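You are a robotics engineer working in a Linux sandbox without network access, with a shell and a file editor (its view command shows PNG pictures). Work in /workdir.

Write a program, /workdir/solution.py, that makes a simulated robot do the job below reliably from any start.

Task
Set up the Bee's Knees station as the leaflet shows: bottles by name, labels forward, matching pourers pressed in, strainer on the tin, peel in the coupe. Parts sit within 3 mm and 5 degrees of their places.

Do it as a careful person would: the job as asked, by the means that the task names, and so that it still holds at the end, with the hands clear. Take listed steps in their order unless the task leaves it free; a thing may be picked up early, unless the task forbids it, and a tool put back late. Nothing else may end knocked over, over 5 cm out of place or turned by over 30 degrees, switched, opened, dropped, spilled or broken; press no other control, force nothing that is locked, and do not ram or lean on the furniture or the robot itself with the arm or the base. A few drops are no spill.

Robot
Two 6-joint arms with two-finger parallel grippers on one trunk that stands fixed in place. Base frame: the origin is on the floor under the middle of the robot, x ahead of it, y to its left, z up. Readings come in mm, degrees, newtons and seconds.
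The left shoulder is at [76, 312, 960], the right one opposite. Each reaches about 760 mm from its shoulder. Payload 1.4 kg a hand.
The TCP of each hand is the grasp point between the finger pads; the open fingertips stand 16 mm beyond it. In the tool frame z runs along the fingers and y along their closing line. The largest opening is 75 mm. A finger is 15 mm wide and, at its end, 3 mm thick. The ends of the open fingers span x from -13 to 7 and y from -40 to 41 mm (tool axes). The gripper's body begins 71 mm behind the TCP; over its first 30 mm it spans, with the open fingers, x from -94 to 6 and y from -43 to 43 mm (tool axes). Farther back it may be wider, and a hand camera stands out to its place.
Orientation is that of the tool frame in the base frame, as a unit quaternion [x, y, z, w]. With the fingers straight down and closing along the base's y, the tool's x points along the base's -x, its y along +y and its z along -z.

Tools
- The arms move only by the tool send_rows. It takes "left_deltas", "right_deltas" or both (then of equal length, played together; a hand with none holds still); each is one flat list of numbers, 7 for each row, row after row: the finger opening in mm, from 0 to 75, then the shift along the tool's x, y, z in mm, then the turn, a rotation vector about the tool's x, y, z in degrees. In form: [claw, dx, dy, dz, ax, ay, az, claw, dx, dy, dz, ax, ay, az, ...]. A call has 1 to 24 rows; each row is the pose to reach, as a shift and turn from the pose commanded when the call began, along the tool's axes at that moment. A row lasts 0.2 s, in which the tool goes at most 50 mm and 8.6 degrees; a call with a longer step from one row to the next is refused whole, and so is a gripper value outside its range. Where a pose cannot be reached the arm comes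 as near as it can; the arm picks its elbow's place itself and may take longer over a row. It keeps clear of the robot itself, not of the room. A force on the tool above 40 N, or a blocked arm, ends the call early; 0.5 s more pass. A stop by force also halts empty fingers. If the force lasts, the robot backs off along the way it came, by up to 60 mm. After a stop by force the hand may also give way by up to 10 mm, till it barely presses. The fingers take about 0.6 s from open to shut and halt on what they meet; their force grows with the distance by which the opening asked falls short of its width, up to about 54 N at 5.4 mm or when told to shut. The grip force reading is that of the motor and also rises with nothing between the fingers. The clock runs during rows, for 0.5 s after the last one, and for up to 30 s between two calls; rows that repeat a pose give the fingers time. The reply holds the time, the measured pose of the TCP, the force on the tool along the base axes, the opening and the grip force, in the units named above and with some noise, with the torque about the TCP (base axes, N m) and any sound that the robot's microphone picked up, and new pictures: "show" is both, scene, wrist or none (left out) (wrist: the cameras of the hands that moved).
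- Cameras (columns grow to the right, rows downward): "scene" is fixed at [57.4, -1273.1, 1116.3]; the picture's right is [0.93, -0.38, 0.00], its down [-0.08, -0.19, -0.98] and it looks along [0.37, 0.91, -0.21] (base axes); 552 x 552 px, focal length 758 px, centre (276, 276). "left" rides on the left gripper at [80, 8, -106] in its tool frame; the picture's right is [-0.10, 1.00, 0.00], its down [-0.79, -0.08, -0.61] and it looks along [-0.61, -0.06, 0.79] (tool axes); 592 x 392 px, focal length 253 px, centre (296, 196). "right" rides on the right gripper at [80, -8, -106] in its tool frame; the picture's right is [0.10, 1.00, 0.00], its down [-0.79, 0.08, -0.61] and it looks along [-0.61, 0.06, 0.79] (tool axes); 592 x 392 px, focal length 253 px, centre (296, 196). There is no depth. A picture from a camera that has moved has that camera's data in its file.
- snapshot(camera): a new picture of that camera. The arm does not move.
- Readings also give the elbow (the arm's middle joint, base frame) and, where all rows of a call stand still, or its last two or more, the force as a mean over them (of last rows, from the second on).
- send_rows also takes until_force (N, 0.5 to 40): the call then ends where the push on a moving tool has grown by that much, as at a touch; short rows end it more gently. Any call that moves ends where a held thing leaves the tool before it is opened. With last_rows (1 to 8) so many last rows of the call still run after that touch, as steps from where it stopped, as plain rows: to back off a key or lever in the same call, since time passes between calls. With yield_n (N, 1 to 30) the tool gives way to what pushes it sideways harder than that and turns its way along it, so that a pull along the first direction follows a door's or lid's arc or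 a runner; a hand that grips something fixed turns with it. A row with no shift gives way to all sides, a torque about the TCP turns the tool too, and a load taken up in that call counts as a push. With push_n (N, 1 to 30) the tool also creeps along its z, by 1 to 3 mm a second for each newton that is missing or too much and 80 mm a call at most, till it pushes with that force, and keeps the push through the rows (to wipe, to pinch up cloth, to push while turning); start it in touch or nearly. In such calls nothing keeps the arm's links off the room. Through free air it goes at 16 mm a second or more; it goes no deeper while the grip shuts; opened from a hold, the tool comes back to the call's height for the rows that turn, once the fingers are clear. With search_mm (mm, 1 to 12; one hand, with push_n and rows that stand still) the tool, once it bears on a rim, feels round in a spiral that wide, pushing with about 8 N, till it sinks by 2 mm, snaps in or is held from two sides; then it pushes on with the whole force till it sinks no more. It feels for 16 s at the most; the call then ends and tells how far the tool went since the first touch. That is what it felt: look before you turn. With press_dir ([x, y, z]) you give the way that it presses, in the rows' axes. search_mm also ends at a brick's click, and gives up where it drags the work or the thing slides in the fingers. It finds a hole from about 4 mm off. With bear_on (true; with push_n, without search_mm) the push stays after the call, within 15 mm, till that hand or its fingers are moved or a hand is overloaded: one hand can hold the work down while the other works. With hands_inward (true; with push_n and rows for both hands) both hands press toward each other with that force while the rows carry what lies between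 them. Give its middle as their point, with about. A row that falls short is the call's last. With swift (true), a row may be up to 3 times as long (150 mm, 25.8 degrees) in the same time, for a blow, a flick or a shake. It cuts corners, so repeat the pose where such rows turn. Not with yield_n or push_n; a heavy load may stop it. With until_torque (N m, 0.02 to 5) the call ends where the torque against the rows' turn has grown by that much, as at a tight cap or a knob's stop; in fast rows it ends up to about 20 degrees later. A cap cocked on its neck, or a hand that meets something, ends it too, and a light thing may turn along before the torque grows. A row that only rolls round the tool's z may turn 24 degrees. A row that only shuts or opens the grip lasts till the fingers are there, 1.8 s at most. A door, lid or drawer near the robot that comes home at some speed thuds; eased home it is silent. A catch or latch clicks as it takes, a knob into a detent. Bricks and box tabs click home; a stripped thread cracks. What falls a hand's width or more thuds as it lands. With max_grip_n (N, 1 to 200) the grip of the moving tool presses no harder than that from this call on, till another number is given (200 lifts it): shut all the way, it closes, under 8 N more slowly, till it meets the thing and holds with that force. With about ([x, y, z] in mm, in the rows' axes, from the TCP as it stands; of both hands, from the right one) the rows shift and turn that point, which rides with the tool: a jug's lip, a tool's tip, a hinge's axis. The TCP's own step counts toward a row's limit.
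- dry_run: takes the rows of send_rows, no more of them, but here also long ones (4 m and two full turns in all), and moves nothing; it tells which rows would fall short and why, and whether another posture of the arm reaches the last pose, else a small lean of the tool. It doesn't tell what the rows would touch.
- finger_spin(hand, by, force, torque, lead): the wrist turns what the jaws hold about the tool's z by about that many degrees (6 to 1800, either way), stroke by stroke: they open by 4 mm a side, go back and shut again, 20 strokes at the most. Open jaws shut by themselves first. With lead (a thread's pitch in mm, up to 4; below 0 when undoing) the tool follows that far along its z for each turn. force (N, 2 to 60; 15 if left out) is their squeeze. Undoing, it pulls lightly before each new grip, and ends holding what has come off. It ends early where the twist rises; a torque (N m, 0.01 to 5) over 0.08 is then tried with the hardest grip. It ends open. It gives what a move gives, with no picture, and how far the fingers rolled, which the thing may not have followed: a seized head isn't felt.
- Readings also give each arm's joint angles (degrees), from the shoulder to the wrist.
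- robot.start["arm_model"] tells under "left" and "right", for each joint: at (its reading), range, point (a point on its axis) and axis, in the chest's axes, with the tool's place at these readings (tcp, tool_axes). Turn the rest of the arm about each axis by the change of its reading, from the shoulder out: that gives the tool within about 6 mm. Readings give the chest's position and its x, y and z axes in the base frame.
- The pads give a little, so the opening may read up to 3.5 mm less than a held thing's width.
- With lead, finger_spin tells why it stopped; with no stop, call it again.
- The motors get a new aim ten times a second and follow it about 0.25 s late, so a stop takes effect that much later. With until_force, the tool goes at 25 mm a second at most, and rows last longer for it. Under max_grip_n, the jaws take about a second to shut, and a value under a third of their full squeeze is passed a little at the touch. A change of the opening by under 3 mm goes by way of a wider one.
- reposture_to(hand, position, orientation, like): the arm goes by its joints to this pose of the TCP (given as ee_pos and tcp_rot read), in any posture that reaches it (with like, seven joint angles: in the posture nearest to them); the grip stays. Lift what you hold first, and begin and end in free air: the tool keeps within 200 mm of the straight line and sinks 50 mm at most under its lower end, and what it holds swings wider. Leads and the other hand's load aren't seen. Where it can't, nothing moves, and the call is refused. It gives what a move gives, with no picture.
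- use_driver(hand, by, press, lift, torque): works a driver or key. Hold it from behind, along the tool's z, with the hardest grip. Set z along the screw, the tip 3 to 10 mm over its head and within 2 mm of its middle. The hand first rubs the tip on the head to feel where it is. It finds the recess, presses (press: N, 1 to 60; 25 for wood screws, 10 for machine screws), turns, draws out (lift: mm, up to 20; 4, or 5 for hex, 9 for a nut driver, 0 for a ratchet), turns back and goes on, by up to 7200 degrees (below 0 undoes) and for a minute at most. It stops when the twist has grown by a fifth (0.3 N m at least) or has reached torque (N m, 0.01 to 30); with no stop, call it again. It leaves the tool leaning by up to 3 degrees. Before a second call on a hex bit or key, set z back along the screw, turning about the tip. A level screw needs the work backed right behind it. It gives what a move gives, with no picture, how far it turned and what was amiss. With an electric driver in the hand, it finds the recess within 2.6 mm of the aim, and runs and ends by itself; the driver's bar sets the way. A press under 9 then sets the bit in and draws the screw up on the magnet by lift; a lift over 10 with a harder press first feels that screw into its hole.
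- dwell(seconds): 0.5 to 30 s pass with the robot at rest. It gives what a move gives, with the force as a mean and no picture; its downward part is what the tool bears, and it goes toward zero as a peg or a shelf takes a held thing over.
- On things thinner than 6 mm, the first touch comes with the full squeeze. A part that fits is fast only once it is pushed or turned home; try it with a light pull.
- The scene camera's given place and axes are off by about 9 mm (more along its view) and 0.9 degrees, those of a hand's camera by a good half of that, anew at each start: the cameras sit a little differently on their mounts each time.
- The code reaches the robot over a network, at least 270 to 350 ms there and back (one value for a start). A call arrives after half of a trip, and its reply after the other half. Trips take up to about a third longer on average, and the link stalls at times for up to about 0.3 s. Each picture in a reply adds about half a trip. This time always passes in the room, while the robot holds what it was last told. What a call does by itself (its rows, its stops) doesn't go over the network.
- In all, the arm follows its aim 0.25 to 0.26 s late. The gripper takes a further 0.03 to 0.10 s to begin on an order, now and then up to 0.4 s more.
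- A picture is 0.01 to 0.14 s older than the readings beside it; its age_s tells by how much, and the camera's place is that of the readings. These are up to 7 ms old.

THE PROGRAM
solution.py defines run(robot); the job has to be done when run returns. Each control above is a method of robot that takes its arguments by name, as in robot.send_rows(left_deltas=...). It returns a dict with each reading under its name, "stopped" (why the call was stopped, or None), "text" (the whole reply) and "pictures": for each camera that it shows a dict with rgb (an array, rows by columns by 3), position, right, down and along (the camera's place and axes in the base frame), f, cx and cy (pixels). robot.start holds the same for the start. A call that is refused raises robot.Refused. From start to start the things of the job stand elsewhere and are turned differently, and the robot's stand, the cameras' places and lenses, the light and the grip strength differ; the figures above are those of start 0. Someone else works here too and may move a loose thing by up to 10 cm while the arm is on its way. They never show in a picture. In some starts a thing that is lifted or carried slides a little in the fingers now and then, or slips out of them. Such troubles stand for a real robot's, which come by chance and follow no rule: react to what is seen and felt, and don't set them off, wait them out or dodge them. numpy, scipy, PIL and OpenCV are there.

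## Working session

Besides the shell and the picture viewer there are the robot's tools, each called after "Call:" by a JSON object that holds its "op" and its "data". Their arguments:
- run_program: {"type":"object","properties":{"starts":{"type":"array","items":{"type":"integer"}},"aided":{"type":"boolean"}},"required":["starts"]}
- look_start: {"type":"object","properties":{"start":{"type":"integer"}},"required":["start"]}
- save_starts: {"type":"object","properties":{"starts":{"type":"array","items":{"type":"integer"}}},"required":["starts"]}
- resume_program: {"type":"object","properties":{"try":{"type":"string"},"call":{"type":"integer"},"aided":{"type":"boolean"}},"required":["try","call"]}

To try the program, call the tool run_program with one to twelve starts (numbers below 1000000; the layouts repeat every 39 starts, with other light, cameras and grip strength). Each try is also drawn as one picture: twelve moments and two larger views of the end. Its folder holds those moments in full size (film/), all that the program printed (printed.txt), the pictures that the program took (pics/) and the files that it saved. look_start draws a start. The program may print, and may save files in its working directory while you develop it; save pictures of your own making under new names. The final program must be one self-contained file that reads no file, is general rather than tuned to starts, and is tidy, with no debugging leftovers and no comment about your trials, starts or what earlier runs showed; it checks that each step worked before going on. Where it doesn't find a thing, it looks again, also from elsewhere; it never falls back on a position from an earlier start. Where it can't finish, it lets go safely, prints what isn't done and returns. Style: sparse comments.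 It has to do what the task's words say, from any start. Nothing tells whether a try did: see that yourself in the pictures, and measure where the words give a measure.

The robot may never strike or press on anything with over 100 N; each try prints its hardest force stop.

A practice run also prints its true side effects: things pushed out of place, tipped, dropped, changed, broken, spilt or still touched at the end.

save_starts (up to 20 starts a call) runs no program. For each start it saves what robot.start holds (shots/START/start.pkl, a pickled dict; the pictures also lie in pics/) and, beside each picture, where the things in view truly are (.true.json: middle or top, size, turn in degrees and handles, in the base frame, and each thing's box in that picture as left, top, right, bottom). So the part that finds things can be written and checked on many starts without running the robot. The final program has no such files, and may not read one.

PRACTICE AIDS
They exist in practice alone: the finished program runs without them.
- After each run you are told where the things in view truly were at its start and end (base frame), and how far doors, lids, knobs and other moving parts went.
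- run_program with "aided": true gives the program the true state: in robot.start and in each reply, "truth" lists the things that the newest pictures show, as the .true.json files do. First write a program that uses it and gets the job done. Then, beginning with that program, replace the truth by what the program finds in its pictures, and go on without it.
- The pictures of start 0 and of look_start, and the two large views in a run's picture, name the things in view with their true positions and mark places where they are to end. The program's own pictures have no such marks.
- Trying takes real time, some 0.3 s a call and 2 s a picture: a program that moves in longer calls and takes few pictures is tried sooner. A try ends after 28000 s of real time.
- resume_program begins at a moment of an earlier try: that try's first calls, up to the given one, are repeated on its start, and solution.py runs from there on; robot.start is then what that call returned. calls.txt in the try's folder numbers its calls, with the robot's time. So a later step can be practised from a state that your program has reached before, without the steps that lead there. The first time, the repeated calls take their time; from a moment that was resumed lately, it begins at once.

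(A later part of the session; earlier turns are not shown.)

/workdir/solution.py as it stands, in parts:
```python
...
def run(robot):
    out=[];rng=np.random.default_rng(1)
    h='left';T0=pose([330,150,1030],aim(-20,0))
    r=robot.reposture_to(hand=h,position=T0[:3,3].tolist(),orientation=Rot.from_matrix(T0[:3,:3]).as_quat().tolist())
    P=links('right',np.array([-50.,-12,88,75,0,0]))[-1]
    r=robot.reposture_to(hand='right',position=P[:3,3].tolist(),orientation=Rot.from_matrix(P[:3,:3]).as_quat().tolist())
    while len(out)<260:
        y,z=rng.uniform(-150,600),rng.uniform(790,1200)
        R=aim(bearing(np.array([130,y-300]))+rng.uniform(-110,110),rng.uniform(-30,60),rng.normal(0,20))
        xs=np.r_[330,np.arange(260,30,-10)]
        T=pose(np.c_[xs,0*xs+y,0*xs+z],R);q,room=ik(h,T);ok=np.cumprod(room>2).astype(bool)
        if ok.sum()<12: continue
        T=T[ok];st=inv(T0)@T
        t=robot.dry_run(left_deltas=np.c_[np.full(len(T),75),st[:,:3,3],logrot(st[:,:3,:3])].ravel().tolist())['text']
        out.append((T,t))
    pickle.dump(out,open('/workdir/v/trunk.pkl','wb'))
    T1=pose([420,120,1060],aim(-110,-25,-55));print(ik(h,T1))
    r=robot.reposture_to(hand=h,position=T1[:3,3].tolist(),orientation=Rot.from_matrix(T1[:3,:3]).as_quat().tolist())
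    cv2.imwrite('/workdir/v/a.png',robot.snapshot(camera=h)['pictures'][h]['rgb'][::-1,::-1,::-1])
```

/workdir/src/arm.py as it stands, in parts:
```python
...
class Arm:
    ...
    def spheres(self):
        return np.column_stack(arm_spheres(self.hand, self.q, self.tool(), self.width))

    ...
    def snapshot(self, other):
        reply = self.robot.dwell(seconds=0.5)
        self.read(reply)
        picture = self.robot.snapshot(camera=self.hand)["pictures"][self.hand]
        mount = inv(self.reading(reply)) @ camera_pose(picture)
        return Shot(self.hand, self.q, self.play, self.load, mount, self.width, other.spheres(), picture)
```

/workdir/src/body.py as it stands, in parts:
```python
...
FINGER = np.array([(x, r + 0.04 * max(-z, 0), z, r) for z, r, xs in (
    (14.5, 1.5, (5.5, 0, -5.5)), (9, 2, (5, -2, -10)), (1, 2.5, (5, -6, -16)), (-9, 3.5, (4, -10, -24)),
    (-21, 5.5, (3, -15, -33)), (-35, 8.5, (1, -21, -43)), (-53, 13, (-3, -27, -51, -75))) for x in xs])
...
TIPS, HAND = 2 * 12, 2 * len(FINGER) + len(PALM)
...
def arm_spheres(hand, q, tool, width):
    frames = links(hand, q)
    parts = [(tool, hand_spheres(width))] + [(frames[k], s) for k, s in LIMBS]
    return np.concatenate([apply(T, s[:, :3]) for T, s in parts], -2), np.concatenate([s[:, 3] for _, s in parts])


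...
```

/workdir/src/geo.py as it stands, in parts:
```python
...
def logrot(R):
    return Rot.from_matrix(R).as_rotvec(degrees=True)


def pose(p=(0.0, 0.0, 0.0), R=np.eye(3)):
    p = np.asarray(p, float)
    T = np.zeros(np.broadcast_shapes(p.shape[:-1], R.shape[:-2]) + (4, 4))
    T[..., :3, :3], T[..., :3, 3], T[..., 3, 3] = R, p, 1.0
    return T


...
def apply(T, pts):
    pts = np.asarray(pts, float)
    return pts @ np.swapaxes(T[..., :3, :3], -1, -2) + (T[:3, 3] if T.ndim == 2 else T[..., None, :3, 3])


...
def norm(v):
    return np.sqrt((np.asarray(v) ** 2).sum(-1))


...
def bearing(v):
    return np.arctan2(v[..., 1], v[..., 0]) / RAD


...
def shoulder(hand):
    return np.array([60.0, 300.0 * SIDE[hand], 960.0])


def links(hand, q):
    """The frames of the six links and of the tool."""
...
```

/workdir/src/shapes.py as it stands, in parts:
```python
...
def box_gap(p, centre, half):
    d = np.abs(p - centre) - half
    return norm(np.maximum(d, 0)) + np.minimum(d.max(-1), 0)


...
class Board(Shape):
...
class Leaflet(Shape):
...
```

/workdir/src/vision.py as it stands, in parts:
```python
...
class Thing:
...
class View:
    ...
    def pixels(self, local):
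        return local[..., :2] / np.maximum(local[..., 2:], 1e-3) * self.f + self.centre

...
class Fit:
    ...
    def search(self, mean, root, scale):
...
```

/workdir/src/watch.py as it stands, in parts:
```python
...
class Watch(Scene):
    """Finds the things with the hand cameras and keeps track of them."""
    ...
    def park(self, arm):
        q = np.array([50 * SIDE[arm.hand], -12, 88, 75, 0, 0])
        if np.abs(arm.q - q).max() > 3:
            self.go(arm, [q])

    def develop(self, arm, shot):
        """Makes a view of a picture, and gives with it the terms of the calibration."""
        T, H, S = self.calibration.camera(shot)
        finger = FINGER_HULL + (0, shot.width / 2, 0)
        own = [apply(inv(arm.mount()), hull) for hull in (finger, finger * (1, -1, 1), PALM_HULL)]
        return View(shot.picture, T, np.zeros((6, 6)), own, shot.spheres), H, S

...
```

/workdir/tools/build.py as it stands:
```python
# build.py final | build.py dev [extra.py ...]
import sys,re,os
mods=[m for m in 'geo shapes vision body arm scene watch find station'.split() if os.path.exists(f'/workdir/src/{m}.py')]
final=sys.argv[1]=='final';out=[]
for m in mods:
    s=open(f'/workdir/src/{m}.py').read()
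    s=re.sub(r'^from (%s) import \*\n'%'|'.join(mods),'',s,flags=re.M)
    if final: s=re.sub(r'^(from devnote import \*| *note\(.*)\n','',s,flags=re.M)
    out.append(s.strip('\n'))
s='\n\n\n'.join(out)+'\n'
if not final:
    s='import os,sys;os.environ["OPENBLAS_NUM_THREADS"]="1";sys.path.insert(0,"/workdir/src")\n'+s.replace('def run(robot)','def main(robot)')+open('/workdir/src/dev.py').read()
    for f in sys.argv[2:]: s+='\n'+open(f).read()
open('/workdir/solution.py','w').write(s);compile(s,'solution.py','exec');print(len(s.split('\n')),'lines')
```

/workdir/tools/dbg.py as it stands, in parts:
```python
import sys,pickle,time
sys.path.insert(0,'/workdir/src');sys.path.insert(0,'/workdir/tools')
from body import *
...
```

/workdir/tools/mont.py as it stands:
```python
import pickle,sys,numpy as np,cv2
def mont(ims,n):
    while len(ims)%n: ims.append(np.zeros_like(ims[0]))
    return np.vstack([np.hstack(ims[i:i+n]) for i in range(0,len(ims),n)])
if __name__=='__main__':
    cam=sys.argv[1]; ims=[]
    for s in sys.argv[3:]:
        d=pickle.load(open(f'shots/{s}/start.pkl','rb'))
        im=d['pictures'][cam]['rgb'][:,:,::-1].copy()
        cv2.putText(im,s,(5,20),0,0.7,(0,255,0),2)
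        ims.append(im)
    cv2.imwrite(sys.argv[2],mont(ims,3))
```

```bash
cd /workdir && cat > /tmp/trunk.py <<'EOF'
import sys,re;sys.path.insert(0,'/workdir/tools')
from dbg import *
O=pickle.load(open('v/trunk.pkl','rb'));import collections
print(collections.Counter(re.sub(r'[-\d.]+','',t.split('(')[-1].split(';')[0])[:70] for T,t in O))
free=[];hit=[]
for T,t in O:
    m=re.search(r'short: rows? (\d+)',t);k=int(m.group(1))-1 if m else len(T)
    P,r=arm_spheres('left',ik('left',T)[0],T,75);free+=list(P[:k])
    if m and 'body' in t and k>0: hit.append((P[k],T[k]))
F=np.array(free)[:,:HAND+2];rr=r[:HAND+2]
from scipy.spatial import cKDTree
ys=np.arange(-200,621,30);print('    ',ys//10)
pts=F.reshape(-1,3);R=np.tile(rr,len(F))
for z in range(1400,770,-30):
    row=[]
    for y in ys:
        m=(np.abs(pts[:,1]-y)<15)&(np.abs(pts[:,2]-z)<15);row.append('%4d'%(pts[m,0]-R[m]).min() if m.any() else '   .')
    print('%4d'%z,''.join(row))
EOF
python /tmp/trunk.py
```

```text
Traceback (most recent call last):
  File "/tmp/trunk.py", line 3, in <module>
    O=pickle.load(open('v/trunk.pkl','rb'));import collections
                  ~~~~^^^^^^^^^^^^^^^^^^^^
FileNotFoundError: [Errno 2] No such file or directory: 'v/trunk.pkl'
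```

View /workdir/v/a.png

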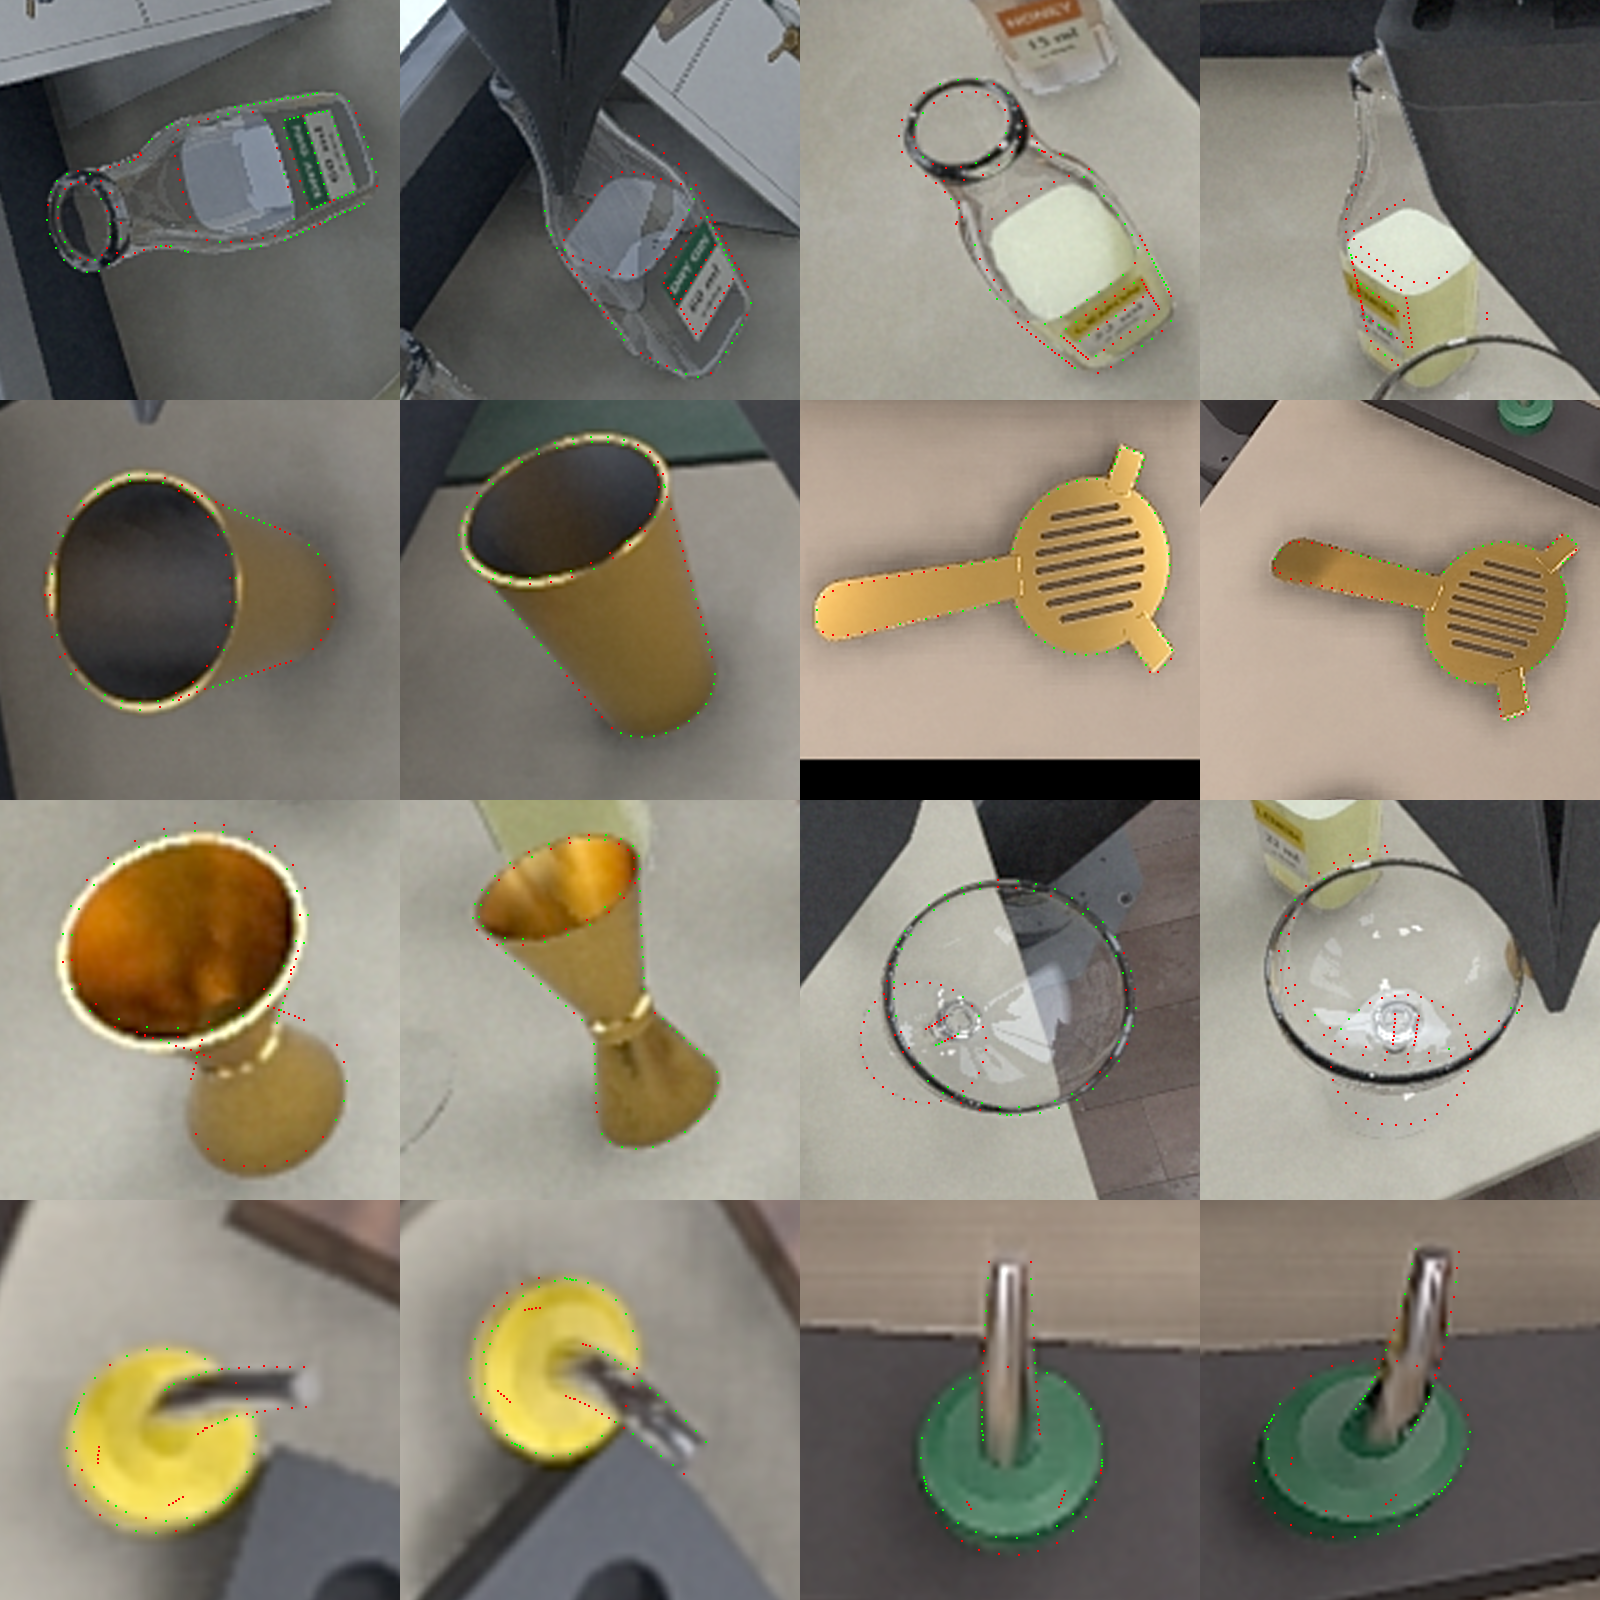

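```bash
cd /workdir && cat > src/x_trunk.py <<'EOF'
def main(robot):
    w=Watch(robot,[Thing('board',Board()),Thing('leaflet',Leaflet())]);L,Rr=w.arms
    out=[];rng=np.random.default_rng(1);h='left'
    w.park(Rr);w.go(L,[ik(h,pose([330,150,1030],aim(-20,0)))[0]]);T0=L.command
    while len(out)<260:
        y,z=rng.uniform(-150,600),rng.uniform(790,1200)
        R=aim(bearing(np.array([130,y-300]))+rng.uniform(-110,110),rng.uniform(-30,60),rng.normal(0,20))
        xs=np.r_[330,np.arange(260,30,-10)]
        T=pose(np.c_[xs,0*xs+y,0*xs+z],R);q,room=ik(h,T);ok=np.cumprod(room>2).astype(bool)
        if ok.sum()<12: continue
        T=T[ok];st=inv(T0)@T
        t=robot.dry_run(left_deltas=np.c_[np.full(len(T),75),st[:,:3,3],logrot(st[:,:3,:3])].ravel().tolist())['text']
        out.append((T,t))
    pickle.dump(out,open('/workdir/v/trunk.pkl','wb'))
    L.claw=0;ims=[]
    w.go(Rr,[ik('right',pose([360,-130,990],aim(0,0)))[0]])
    for T in (pose([380,120,1060],aim(-90,65)),pose([220,130,1070],aim(-65,65)),pose([450,190,1060],aim(-125,55))):
        w.go(L,[ik(h,T)[0]]);s=L.snapshot(Rr);v=w.develop(L,s)[0];im=cv2.resize((255*(v.rgb[:,:,::-1]/255)**.6).astype(np.uint8),None,fx=1.5,fy=1.5);ims.append(im[::-1,::-1].copy())
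        for c in s.spheres[44:]:
            l=apply(inv(v.pose),c[:3]);cv2.circle(im,tuple(np.int32(v.pixels(l)*1.5)),int(c[3]/abs(l[2])*v.f*1.5),(0,255,0),1)
        ims[-1]=np.hstack([ims[-1],im[::-1,::-1]]);cv2.imwrite('/workdir/v/a.png',np.vstack(ims))
EOF
python tools/build.py dev src/x_trunk.py; rm v/a.png
```

```text
1379 lines
```

Call:
{"op": "run_program", "data": {"starts": [0], "aided": true}}

```text
start 0: the program ran to its end; ended at 7 s after 2 calls; force stops 0; side effects: none; picture: runs/013_start0/film.png
truly, at the start (base frame, mm): station board middle [480.0, -45.0, 752.0], turned -90.0 degrees; gin service bottle middle [663.0, 230.0, 825.0], turned -99.0 degrees; lemon service bottle middle [571.0, 263.0, 825.0], turned 102.0 degrees; honey service bottle middle [546.0, 166.0, 825.0], turned 88.0 degrees; gold shaking tin middle [691.0, -406.0, 800.0], turned -167.0 degrees; gold strainer middle [477.0, -365.0, 746.0], turned -180.0 degrees; gold jigger middle [565.0, 383.0, 786.0], turned 145.0 degrees; service coupe middle [449.0, 294.0, 799.0], turned 175.0 degrees; lemon peel curl middle [420.0, -489.0, 752.0], turned -67.0 degrees; green pourer middle [502.0, -263.0, 788.0], turned -85.0 degrees; yellow pourer middle [432.0, -269.0, 788.0], turned -85.0 degrees; orange pourer middle [572.0, -257.0, 788.0], turned -85.0 degrees; pourer holder middle [502.0, -264.0, 752.0], turned -85.0 degrees; sugar lump middle [430.0, 593.0, 752.0], turned -75.0 degrees; sugar lump middle [430.0, 627.0, 752.0], turned -105.0 degrees; sugar dish middle [430.0, 610.0, 744.0], turned -90.0 degrees
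truly, at the end (base frame, mm): station board middle [480.0, -45.0, 752.0], turned -90.0 degrees; gin service bottle middle [663.0, 230.0, 825.0], turned -99.0 degrees; lemon service bottle middle [571.0, 263.0, 825.0], turned 102.0 degrees; honey service bottle middle [546.0, 166.0, 825.0], turned 88.0 degrees; gold shaking tin middle [691.0, -406.0, 800.0], turned -167.0 degrees; gold strainer middle [477.0, -365.0, 746.0], turned -180.0 degrees; gold jigger middle [565.0, 383.0, 786.0], turned 145.0 degrees; service coupe middle [449.0, 294.0, 799.0], turned 175.0 degrees; lemon peel curl middle [420.0, -489.0, 752.0], turned -67.0 degrees; green pourer middle [502.0, -263.0, 788.0], turned -85.0 degrees; yellow pourer middle [432.0, -269.0, 788.0], turned -85.0 degrees; orange pourer middle [572.0, -257.0, 788.0], turned -85.0 degrees; peel dish middle [421.0, -488.0, 744.0], turned -87.0 degrees; sugar lump middle [430.0, 593.0, 752.0], turned -75.0 degrees
turn arm.travel(nodes)
           ~~~~~~~~~~^^^^^^^
  File "solution.py", line 954, in travel
    self.send(from_chart(a + np.outer(share, b - a)))
    ~~~~~~~~~^^^^^^^^^^^^^^^^^^^^^^^^^^^^^^^^^^^^^^^^
  File "solution.py", line 933, in send
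    raise Trouble(f"the {self.hand} arm stopped: {fault}")
<run_path>.Trouble: the left arm stopped: left hand out of reach, approached as far as the arm can

real 3 cpu 0 calls 2 pics 0
```

```bash
cd /workdir && python /tmp/trunk.py
```

```text
Traceback (most recent call last):
  File "/tmp/trunk.py", line 3, in <module>
    O=pickle.load(open('v/trunk.pkl','rb'));import collections
                  ~~~~^^^^^^^^^^^^^^^^^^^^
FileNotFoundError: [Errno 2] No such file or directory: 'v/trunk.pkl'
```

View /workdir/v/a.png

```text
The path /workdir/v/a.png does not exist. Please provide a valid path.
```

```bash
cd /workdir && python - <<'EOF'
import sys;sys.path.insert(0,'/workdir/tools')
from dbg import *
for h,T in [('left',pose([330,150,1030],aim(-20,0))),('left',pose([330,150,1010],aim(-20,20))),('right',pose([360,-130,980],aim(0,10)))]+[('left',T) for T in (pose([380,120,1060],aim(-90,65)),pose([220,130,1070],aim(-65,65)),pose([450,190,1060],aim(-125,55)))]+[('left',pose([x,y,1020],aim(-10,t))) for x, y, t in ((360, 110, 5), (380, 20, 25), (300, 180, -10))]: print(*ik(h,T))
EOF
```

```text
[-27.93  19.4   70.29  90.3   -0.     7.93] -2.303270516617161
[-29.53  -0.49  98.11  62.63   3.25   8.97] 25.366310295581762
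[ 28.4   16.31  84.92  69.96  -4.74 -28.03] 18.041740103869373
[ -8.51   6.44  93.15  62.81 -63.68 -70.51] 24.320025633929575
[-25.76 -50.39 133.24  38.2  -34.98 -19.05] 28.757050082181536
[  -2.41   58.81   13.76  145.    -43.64 -138.1 ] -56.99827246484449
[-30.68  25.22  63.74  86.36   1.76  20.6 ] 1.6430716617798709
[-43.44  23.89  66.83  68.02  13.47  30.91] 19.98361298667548
[-23.07  17.94  77.18  94.63  -2.25  12.88] -6.626869425341141
```

```bash
cd /workdir && sed -i 's/((360, 110, 5), (380, 20, 25), (300, 180, -10))/((360, 110, 10), (380, 20, 25), (290, 170, 4))/' src/watch.py && sed -i 's/pose(\[330,150,1030\],aim(-20,0))/pose([330,150,1010],aim(-20,20))/; s/pose(\[360,-130,990\],aim(0,0))/pose([360,-150,980],aim(0,10))/; s/,pose(\[450,190,1060\],aim(-125,55))//' src/x_trunk.py && python tools/build.py dev src/x_trunk.py
```

```text
1379 lines
```

Call:
{"op": "run_program", "data": {"starts": [0], "aided": true}}

```text
start 0: the program ran to its end; ended at 111 s after 269 calls; force stops 0; side effects: none; picture: runs/014_start0/film.png
truly, at the start (base frame, mm): station board middle [480.0, -45.0, 752.0], turned -90.0 degrees; gin service bottle middle [663.0, 230.0, 825.0], turned -99.0 degrees; lemon service bottle middle [571.0, 263.0, 825.0], turned 102.0 degrees; honey service bottle middle [546.0, 166.0, 825.0], turned 88.0 degrees; gold shaking tin middle [691.0, -406.0, 800.0], turned -167.0 degrees; gold strainer middle [477.0, -365.0, 746.0], turned -180.0 degrees; gold jigger middle [565.0, 383.0, 786.0], turned 145.0 degrees; service coupe middle [449.0, 294.0, 799.0], turned 175.0 degrees; lemon peel curl middle [420.0, -489.0, 752.0], turned -67.0 degrees; green pourer middle [502.0, -263.0, 788.0], turned -85.0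 degrees; yellow pourer middle [432.0, -269.0, 788.0], turned -85.0 degrees; orange pourer middle [572.0, -257.0, 788.0], turned -85.0 degrees; pourer holder middle [502.0, -264.0, 752.0], turned -85.0 degrees; sugar lump middle [430.0, 593.0, 752.0], turned -75.0 degrees; sugar lump middle [430.0, 627.0, 752.0], turned -105.0 degrees; sugar dish middle [430.0, 610.0, 744.0], turned -90.0 degrees
truly, at the end (base frame, mm): station board middle [480.0, -45.0, 752.0], turned -90.0 degrees; gin service bottle middle [663.0, 230.0, 825.0], turned -99.0 degrees; lemon service bottle middle [571.0, 263.0, 825.0], turned 102.0 degrees; honey service bottle middle [546.0, 166.0, 825.0], turned 88.0 degrees; gold shaking tin middle [691.0, -406.0, 800.0], turned -167.0 degrees; gold strainer middle [477.0, -365.0, 746.0], turned -180.0 degrees; gold jigger middle [565.0, 383.0, 786.0], turned 145.0 degrees; service coupe middle [449.0, 294.0, 799.0], turned 175.0 degrees; lemon peel curl middle [420.0, -489.0, 752.0], turned -67.0 degrees; green pourer middle [502.0, -263.0, 788.0], turned -85.0 degrees; yellow pourer middle [432.0, -269.0, 788.0], turned -85.0 degrees; orange pourer middle [572.0, -257.0, 788.0], turned -85.0 degrees; pourer holder middle [502.0, -264.0, 752.0], turned -85.0 degrees; station leaflet middle [721.0, -40.0, 873.0], turned -90.0 degrees; peel dish middle [421.0, -488.0, 744.0], turned -87.0 degrees
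real 83 cpu 1 calls 269 pics 0
```

```bash
cd /workdir && python /tmp/trunk.py
```

```text
Counter({"row : the arm would meet the robot's body": 153, 'every row is in reach': 107})
     [-20 -17 -14 -11  -8  -5  -2   1   4   7  10  13  16  19  22  25  28  31  34  37  40  43  46  49  52  55  58  61]
1400    .   .   .   .   .   .   .   .   .   .   .   .   .   .   .   .   .   .   .   .   .   .   .   .   .   .   .   .
1370    .   .   .   .   .   .   .   .   .   .   .   .   .   .   .   .   .   .   .   .   .   .   .   .   .   .   .   .
1340    .   .   .   .   .   .   .  27  49   .   .   .   .   .   .   .   .   .   .   .   .   .   .   .   .   .   .   .
1310    .   .   .   . 104   .  92   .  -4 -20 -11   .   .   . 115   .  24  59  73   .   .   . 178 -36   .   .   .   .
1280    .   .   .   .  89 115  70  57   .   8  -6 -12 117 108  98  64  26  22  76 -19 159   8 -27 -20 -11  37  -7 -19
1250    .   .   .   .  52  45 -20 -14 -16 -11  28 -31 -19  74  65 106 114 187  -5  -6   . 137  29   3   5 -16  82 -20
1220    .   . -34 -30  64  21 -11 -51 -41 -22 -36 -39 -26  -7  -2  28 141 171  56  90  -3 -17 -43 -36 -39 -47 -43 -14
1190    .   .   . -33 -27  -2 -12 -19 -43 -26 -90 -78 -23 -23  10  -3   7  -4 -10   4   7 -14 -60 -71 -24 -18 -50  -6
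1160   57  44   8 -31 -45 -25  -9  -8 -42 -53 -46 -37  -9  20  48 -15  -6  24  22   2  40 -45 -68 -90 -99-110-123   0
1130   50  27   9 -29 -38 -22 -19 -16-100 -93 -63 -48 -20  18   3  13  79  28 115   1  10 -27 -42 -65 -75 -28 -75 -63
1100   36  -3 -70 -34 -33 -30 -33 -37 -93 -47 -62 -37 -75 -76  36  23  79   8  48 -21 -23 -29 -71 -72-126 -58 -68 -77
1070   77 -29 -11-108 -79 -65  -6 -36-128 -99 -66-107-101 -45  11   4   4  27  26  65  -7 -43 -49 -71-131 -56 -60 -84
1040   83   2 -27 -47-103 -15 -38 -60-128 -77 -57 -42 -38   8   7 -16 -17 -18 -26 -27 -16 -73 -93-125 -47-109-132 -69
1010  -10 -22 -38 -46 -57 -20 -38 -25 -31 -36-126 -81 -42  10 -41  54  79  53  78  -2 -55 -84 -98-118-116 -89 -83 -44
 980   45  28 -27 -24 -50 -48 -24 -22 -15 -29 -72-122-116-110   7  57 107 104  86  31  27 -47 -64 -84-128 -69 -71 -66
 950  111  59   2   2-110-105 -39 -11  -9  -8 -32 -11 -51-131  12 106  97 126  71  31  -5 -25 -76-103 -55 -75 -84 -70
 920  117  69  20  17   4  -3  -1  -3 -49 -46 -11  -1  -2  -3  34  78  89 123  73  31 -74 -10 -83-100 -84 -72 -88 -44
 890    .  96  38 151  63  35   0  72  -7  -2   6  -6  -6  20 139 147 135 122  99  30  25 -11 -30 -63 -89 -56 -51 -49
 860    . 105 161 156 158  86  89 158  56  60   5   9  46 164 154 163 134 125 161 114  76  -2 -35-123-131 -23 -46 -53
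 830    .   . 171 167 167 152 149 167 178 162 171 168 168 167 166 166 168 167 181 167 166 160 -24 -59 -77 -11 -16 -35
 800    . 268 178 181 164 149 149 171 177 175   . 167 168 166 206 207 166 178 177 167 200 177 201  -8 168   7   3   .
```

View /workdir/v/a.png

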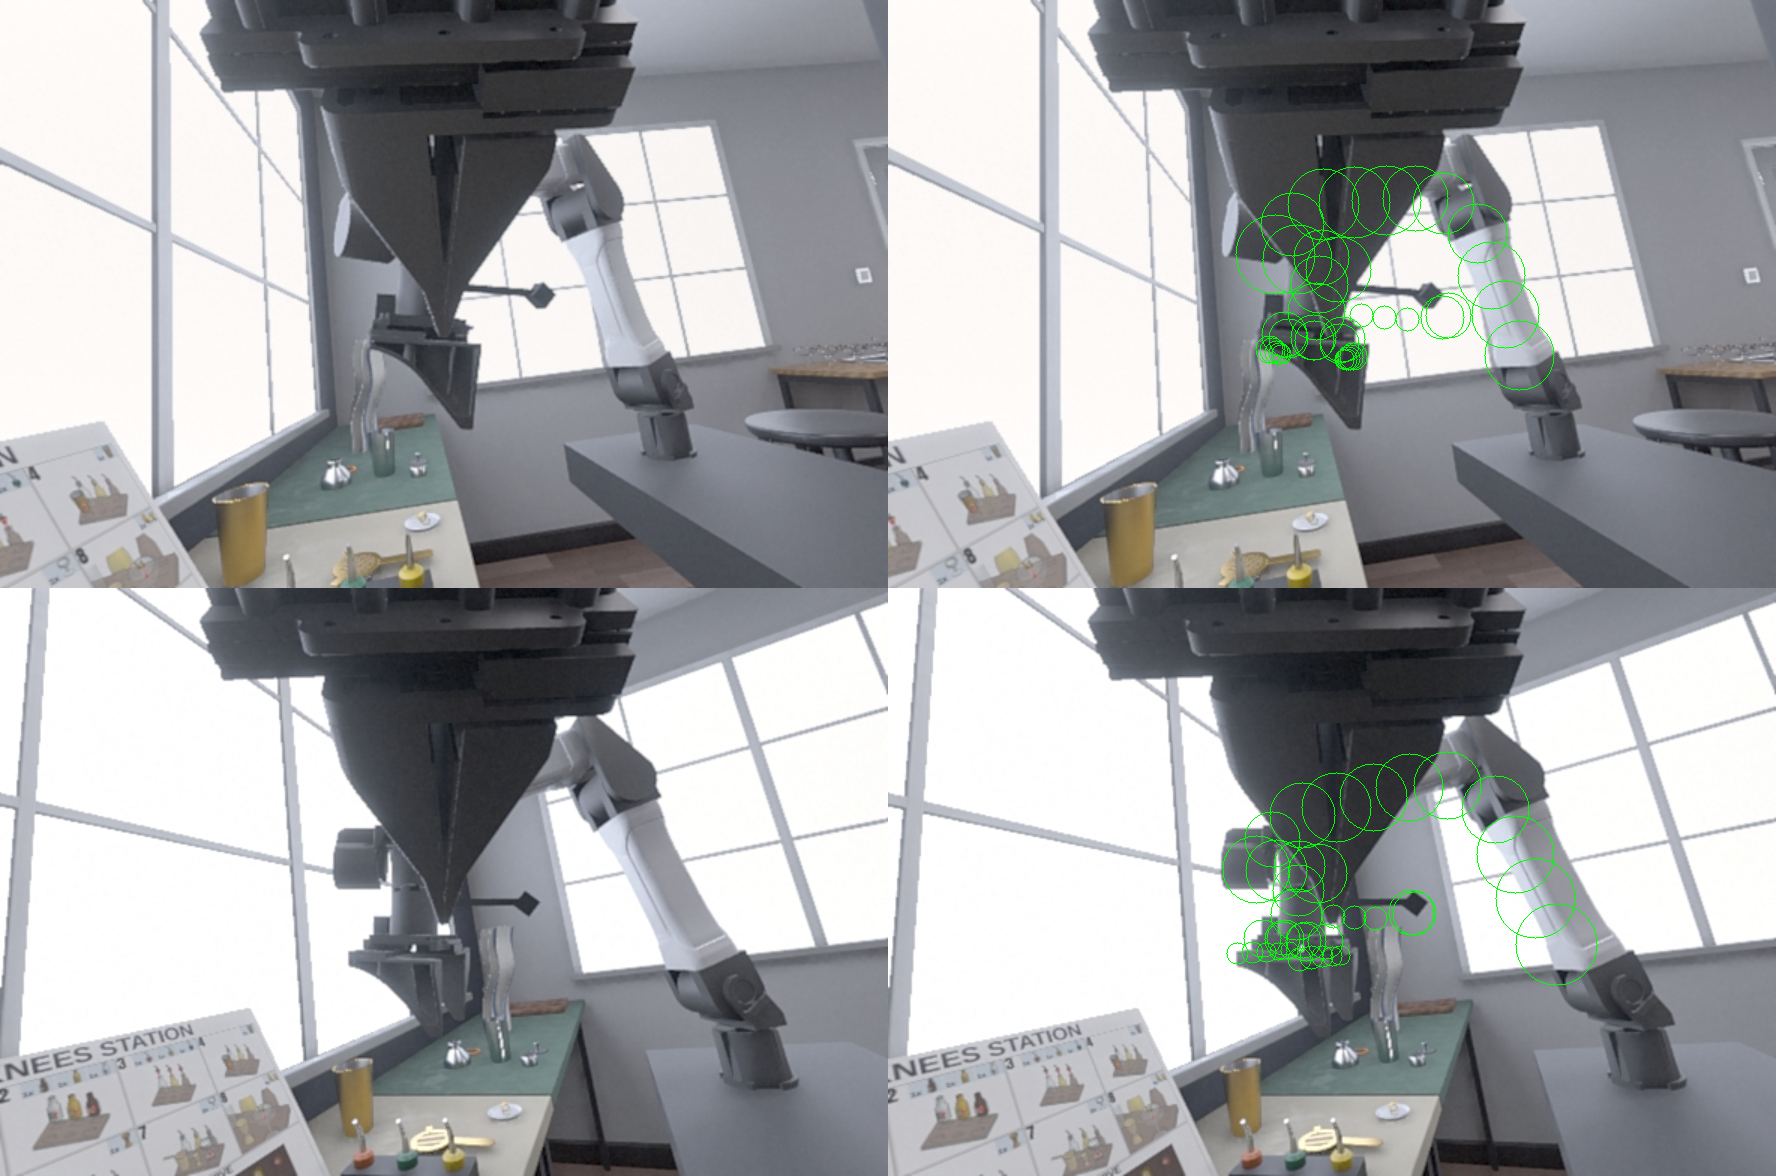

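```bash
cd /workdir && cat > /tmp/trunk2.py <<'EOF'
import sys,re;sys.path.insert(0,'/workdir/tools')
from dbg import *
O=pickle.load(open('v/trunk.pkl','rb'))
def feats(T):
    q=ik('left',T)[0];P,r=arm_spheres('left',q,T,75);L=links('left',q)
    g=box_gap(P,(0,0,400),(160,400,460))-r
    nf=2*len(FINGER);cam=apply(T,[(89,9,-117)])[:,0]
    def seg(p,a,b): 
        t=np.clip(((p-a)*(b-a)).sum(-1)/((b-a)**2).sum(-1),0,1);return norm(p-a-t[...,None]*(b-a))
    a,b=L[1][:,:3,3],L[2][:,:3,3];s=np.tile(shoulder('left'),(len(T),1))
    return np.c_[g[:,:nf].min(1),g[:,nf:HAND-5].min(1),box_gap(cam,(0,0,400),(160,400,460)),g[:,HAND:].min(1),
      seg(cam,a,b),seg(cam,s,s-100*UP),(seg(P[:,:HAND-5],a[:,None],b[:,None])-r[:HAND-5]).min(1),(seg(P[:,:HAND-5],s[:,None],s[:,None]-100*UP)-r[:HAND-5]).min(1)]
F=[];H=[]
for T,t in O:
    m=re.search(r'short: rows? (\d+)',t);k=int(m.group(1))-1 if m else len(T)
    f=feats(T);F+=list(f[:k])
    if m and k>1: H.append(np.r_[f[k],T[k,:3,3]])
F=np.array(F);np.set_printoptions(precision=0)
print('fing palm cam limbs | cam-upper cam-base hand-upper hand-base');print(np.sort(F,0)[[0,1,3,10,30]])
H=np.array(H);print(H[np.argsort(H[:,-1])][::2])
print(feats(links('left',np.array([[-81.15,-21.77,121.48,25.74,17.33,81.05]]))[-1]))
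EOF
python /tmp/trunk2.py
```

```text
fing palm cam limbs | cam-upper cam-base hand-upper hand-base
[[-1. -7. 23. 34. 42. 73. 44. 57.]
 [-1. -0. 23. 40. 45. 74. 45. 58.]
 [-0.  5. 31. 56. 49. 75. 46. 59.]
 [ 2. 12. 31. 67. 54. 77. 48. 63.]
 [ 3. 13. 41. 81. 61. 82. 54. 68.]]
[[  -8.   -9.  103.   80.  233.  279.  250.  295.  210.   19.  792.]
 [  -4.   19.   87.  101.  301.  386.  254.  290.  190.  -44.  801.]
 [  -8.  -17.   58.   68.  233.  252.  259.  319.  230.  -15.  805.]
 [  -2.   13.   70.   87.  209.  228.  176.  181.  170.  103.  808.]
 [  -1.    8.   89.   99.  181.  246.  245.  294.  200.   33.  809.]
 [  -6.    8.   82.   92.  258.  343.  247.  318.  170.  -51.  810.]
 [  -2.    8.   35.   77.  207.  200.  218.  248.  220.   15.  811.]
 [  -3.    7.   87.   89.   73.   84.  113.   98.  180.  235.  817.]
 [  12.   13.  115.   88.  161.  178.  158.  148.  240.  433.  823.]
 [  -4.    3.  123.   80.  251.  261.  197.  222.  230.   37.  825.]
 [  -9.   20.   53.   99.  335.  391.  258.  339.  170.  -98.  827.]
 [  -3.   39.  166.  111.  347.  375.  236.  259.  200.   -1.  832.]
 [  27.   36.   60.  103.   66.   71.  132.  151.  160.  458.  835.]
 [  -2.   34.   80.  116.  190.  182.  104.  110.  200.  409.  842.]
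 [   0.   11.   84.   94.  124.  134.  116.  127.  170.  470.  843.]
 [  17.   50.  105.  122.   54.   69.  108.  118.  190.  322.  844.]
 [   5.   -2.  187.   64.  312.  384.  209.  241.  240.   57.  845.]
 [  -5.   40.   83.  116.  207.  226.  243.  285.  200.    4.  846.]
 [  -3.    9.  161.   80.  263.  311.  198.  222.  200.   63.  851.]
 [  -0.   57.  158.  130.  226.  242.  106.  118.  200.  414.  855.]
 [  24.   49.  119.  130.  109.  125.  141.  154.  150.  469.  857.]
 [   1.   60.  142.  130.  160.  175.  105.  122.  200.  416.  863.]
 [  -4.   59.   81.  120.  291.  338.  268.  373.  180. -125.  867.]
 [  -4.   42.   43.  119.  154.  161.   98.  113.  160.  141.  868.]
 [  -1.   51.  141.  121.  164.  175.   59.   71.  200.  258.  870.]
 [   3.   65.  156.  127.  176.  189.   53.   71.  140.  402.  872.]
 [  42.   58.   95.  116.   64.   73.   98.  117.  220.  357.  874.]
 [  -1.   63.  133.  125.   87.   98.   52.   66.  150.  324.  875.]
 [  86.   92.   44.  116.   84.   82.  118.  136.  110.  512.  875.]
 [  -4.   38.  151.  111.  113.  132.   91.   97.  190.  182.  876.]
 [   4.   62.   61.  112.   64.   68.  107.  125.  170.  148.  876.]
 [  -5.   60.  128.  114.  159.  173.   57.   72.  190.  216.  877.]
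 [  -3.   56.   96.  129.  137.  151.   51.   70.  150.  368.  878.]
 [  -3.   67.  147.  123.  194.  252.  244.  277.  140.  -10.  880.]
 [  -2.   65.  157.  130.  263.  281.  179.  197.  170.   41.  883.]
 [  11.   52.  167.  128.   70.  100.   44.   52.  150.  283.  887.]
 [  19.   82.   86.  121.  330.  381.  247.  320.   50.  -95.  896.]
 [  24.   95.  152.  120.  133.  144.   36.   55.  170.  336.  899.]
 [  29.   69.  187.  130.  195.  225.  108.  128.  110.  113.  907.]
 [  16.   63.  159.  118.   48.   76.   45.   62.  180.  301.  908.]
 [  24.   87.  123.  102.  108.  116.   38.   57.  180.  371.  909.]
 [  43.  115.  170.  114.  174.  186.   36.   54.  180.  270.  921.]
 [  38.   55.  202.  115.  102.  155.   48.   55.  110.  226.  924.]
 [  97.  110.   96.  111.   61.   80.  142.  158.  160.  500.  925.]
 [  48.  118.  172.  129.  249.  286.  217.  245.   40.  -14.  928.]
 [  49.  102.  114.  130.  216.  235.  248.  295.   40.  -74.  935.]
 [  73.  127.  147.  116.   54.   71.  131.  149.  220.  212.  937.]
 [  47.  103.  179.  129.  284.  305.  217.  236.   90.  -29.  938.]
 [  62.  133.  167.  107.   50.   78.   70.   87.   90.  197.  939.]
 [  67.  132.  150.  109.   52.   66.  101.  119.  200.  371.  943.]
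 [  50.   94.  190.  125.   44.   96.   87.  107.  160.  207.  945.]
 [  61.  125.  194.  102.  178.  190.   39.   56.  190.  330.  947.]
 [  73.  126.  109.  127.  194.  213.  211.  230.   50.   -9.  951.]
 [  82.  133.  152.  112.   58.   73.  124.  142.  190.  170.  952.]
 [  68.  115.  208.  128.  153.  187.  166.  185.  120.   61.  963.]
 [  77.   98.  246.  127.   69.  156.   41.   59.  140.  364.  966.]
 [  74.  111.  213.  130.  282.  317.  242.  273.   50.  -67.  969.]
 [  94.  161.  175.  130.  182.  214.  246.  293.   40.  -30.  971.]
 [  78.  119.  187.   99.   50.  107.   45.   62.  160.  225.  976.]
 [  90.  153.  205.  127.  300.  371.  249.  330.   60. -110.  977.]
 [ 103.  136.  267.  126.  279.  397.  233.  301.  110.  -68.  986.]
 [ 109.  174.  236.  102.  131.  169.   41.   58.  150.  320.  995.]
 [ 143.  168.  129.   93.   55.   71.  124.  138.  180.  453.  997.]
 [ 104.  130.  139.  128.  310.  329.  229.  264.  130.  -56. 1000.]
 [ 119.  172.  167.   91.   58.   73.  115.  129.  140.  168. 1001.]
 [ 133.  186.  189.  128.  238.  292.  219.  292.  100.  -37. 1017.]
 [ 131.  186.  247.  122.  179.  322.  233.  388.   70. -106. 1023.]
 [ 145.  174.  225.  122.  300.  317.  224.  250.  120.  -31. 1046.]
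 [ 187.  195.  277.  125.  343.  366.  245.  284.   70.  -96. 1090.]
 [ 199.  241.  258.  127.  293.  322.  241.  273.   50.  -28. 1093.]
 [ 259.  311.  368.  129.  175.  308.  210.  287.   70.   42. 1152.]]
[[173. 196. 246. 124. 321. 340. 244. 288.]]
```

```bash
cd /workdir && cat >> /tmp/trunk2.py <<'EOF'
print('---');Q=[]
for T,t in O:
    m=re.search(r'short: rows? (\d+)',t);k=int(m.group(1))-1 if m else len(T);q=ik('left',T)[0];Q+=list(q[:k])
    if m:
        f=feats(T)[k]
        if (f>[6,8,25,30,62,85,56,66]).all(): print(q[k],q[-1],len(T),t[27:50])
Q=np.array(Q)
for a in range(-110,111,10):
    m=np.abs(Q[:,0]-a)<5
    if m.any(): print(a,m.sum(),Q[m,1].min().round(),Q[m,1].max().round())
EOF
python /tmp/trunk2.py | sed -n '/---/,$p'
```

```text
---
[ 49.  -4. 139.  43.   9. -24.] [ 78. -18. 150.  42.   7. -53.] 24  row 13, 14, 15, 16, 17
[-99.  27.  90.  60.  33.  84.] [-101.   28.   89.   61.   33.   86.] 24  row 23, 24 (row 23: th
[-81. -17. 133.  26. -28. -36.] [-84. -17. 134.  25. -27. -34.] 24  row 23, 24 (row 23: th
[-115.  -15.  122.   76.   24.  -18.] [-122.  -11.  118.   78.   24.  -10.] 24  row 21, 22, 23, 24 (ro
[-95.  -2. 110.  46.   7.  12.] [-95.  -2. 110.  46.   7.  12.] 24  row 24 (row 24: the ar
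[-91.  -4.  72.  68.  29.  63.] [-104.    0.   66.   76.   37.   74.] 24  row 18, 19, 20, 21, 22
[-105.   -8.  133.   67.   -6.  -48.] [-105.   -8.  133.   67.   -6.  -48.] 24  row 24 (row 24: the ar
[-100.   -2.  121.   28.   62.   95.] [-109.    4.  112.   48.   66.  115.] 21  row 16, 17, 18, 19, 20
[-78.  -2. 119.  34. -17.  76.] [-79.  -2. 119.  33. -16.  78.] 24  row 23, 24 (row 23: th
[-99.  19.  82.  55.  33.  72.] [-100.   20.   81.   56.   34.   74.] 24  row 23, 24 (row 23: th
[-97.  16. 109.  58.  21. -70.] [-110.   21.  102.   64.   19.  -56.] 24  row 16, 17, 18, 19, 20
[-98.  19. 109.  75.  48.  86.] [-108.   25.  102.   86.   43.  100.] 22  row 16, 17, 18, 19, 20
[ 75.  27. 129.  58. -46. -87.] [ 106.   33.  125.   74.  -23. -116.] 23  row 9, 10, 11, 12, 13,
[-92. -10. 120.  12.  30.  46.] [-104.   -8.  117.   17.   40.   54.] 24  row 18, 19, 20, 21, 22
[-77.  -7. 126.  37.  -1.  85.] [-88.  -9. 127.  37.   4.  95.] 24  row 19, 20, 21, 22, 23
[-97.  11.  87.  74.  42.  61.] [-107.   17.   80.   85.   42.   75.] 24  row 18, 19, 20, 21, 22
[-99.  23.  76.  76.  18. -76.] [-106.   27.   71.   80.   18.  -69.] 24  row 19, 20, 21, 22, 23
[-98.   6. 111.  73.  15. -68.] [-111.   11.  106.   76.   12.  -55.] 24  row 17, 18, 19, 20, 21
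[-100.   -7.  114.   73.   11.   -1.] [-104.   -5.  113.   74.   11.    3.] 24  row 22, 23, 24 (row 22
[-99.  -1. 122.  19.  10. -12.] [-99.  -1. 122.  19.  10. -12.] 24  row 24 (row 24: the ar
[-99.  22.  88.  55.  19.   2.] [-101.   22.   87.   56.   19.    3.] 24  row 23, 24 (row 23: th
[-94. -21. 127.   9.  -3. -84.] [-101.  -20.  126.    9.    4.  -81.] 24  row 21, 22, 23, 24 (ro
[-100.    2.   78.   79.   29.   63.] [-102.    3.   77.   80.   30.   65.] 24  row 23, 24 (row 23: th
[-93. -14. 129.  21.  46.  82.] [-112.   -5.  119.   43.   56.  107.] 24  row 15, 16, 17, 18, 19
[-99.  26.  66.  72.  25.  -5.] [-103.   28.   63.   75.   26.   -0.] 24  row 21, 22, 23, 24 (ro
[-88.  -2. 129.  16.  30.  74.] [-104.    1.  125.   27.   38.   90.] 24  row 16, 17, 18, 19, 20
[-97.  11.  91.  62.  24. 113.] [-97.  11.  91.  62.  24. 113.] 24  row 24 (row 24: the ar
[-101.   -3.  131.   63.   17.  -60.] [-118.    3.  125.   67.   14.  -44.] 24  row 17, 18, 19, 20, 21
[-107.  -25.  129.   45.   29.  -17.] [-117.  -20.  125.   49.   34.   -7.] 24  row 20, 21, 22, 23, 24
[-103.  -11.   78.   84.   17.  -30.] [-108.   -9.   77.   85.   19.  -25.] 23  row 21, 22, 23 (row 21
[-97.   9. 118.  37.  14. -73.] [-107.   12.  114.   41.   17.  -63.] 24  row 18, 19, 20, 21, 22
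[-97. -12. 116.  60.  -2. -33.] [-99. -12. 116.  60.  -1. -30.] 24  row 23, 24 (row 23: th
[-101.  -15.  102.   57.   33.   77.] [-104.  -15.  101.   58.   34.   79.] 24  row 23, 24 (row 23: th
[-99.  35.  67.  79.   6. -57.] [-100.   35.   66.   79.    6.  -56.] 24  row 23, 24 (row 23: th
[-95.  -3. 112.  66.   3. -32.] [-101.   -2.  111.   66.    3.  -26.] 24  row 21, 22, 23, 24 (ro
[-92. -25. 114.  24.  20.  58.] [-99. -24. 113.  25.  27.  62.] 24  row 21, 22, 23, 24 (ro
[-89.   8. 108.  57.   4.  64.] [-89.   8. 108.  57.   4.  64.] 24  row 24 (row 24: the ar
[-87.  16.  88.  57.   7.  70.] [-90.  16.  88.  57.   8.  73.] 24  row 22, 23, 24 (row 22
[-84. -26. 127.  31.  23.  88.] [-106.  -23.  123.   41.   38.  106.] 24  row 16, 17, 18, 19, 20
[-99.  19.  88.  70.  23. -74.] [-109.   24.   81.   77.   24.  -62.] 24  row 17, 18, 19, 20, 21
[ 67.  13. 142.  30. -30.  51.] [117.  20. 134.  52. -16.  -2.] 24  row 4, 5, 6, 7, 8, 9, 
[-109.  -15.  117.   85.   26.  -49.] [-111.  -14.  116.   86.   26.  -46.] 18  row 17, 18 (row 17: th
[-98.  -6. 106.  34.  29.  40.] [-102.   -5.  105.   35.   32.   44.] 24  row 22, 23, 24 (row 22
[-100.  -12.  126.   52.   29.  -30.] [-118.   -4.  118.   62.   32.   -9.] 24  row 16, 17, 18, 19, 20
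-110 17 -33.0 -16.0
-100 91 -62.0 35.0
-90 245 -55.0 43.0
-80 349 -65.0 44.0
-70 404 -65.0 48.0
-60 383 -58.0 53.0
-50 249 -64.0 70.0
-40 150 -63.0 63.0
-30 111 -59.0 48.0
-20 66 -55.0 44.0
-10 87 -55.0 28.0
0 96 -45.0 47.0
10 133 -58.0 33.0
20 99 -63.0 30.0
30 121 -64.0 42.0
40 186 -64.0 44.0
50 257 -59.0 39.0
60 251 -60.0 32.0
70 232 -60.0 27.0
80 191 -59.0 26.0
90 136 -56.0 26.0
100 102 -55.0 28.0
110 40 -49.0 29.0
```

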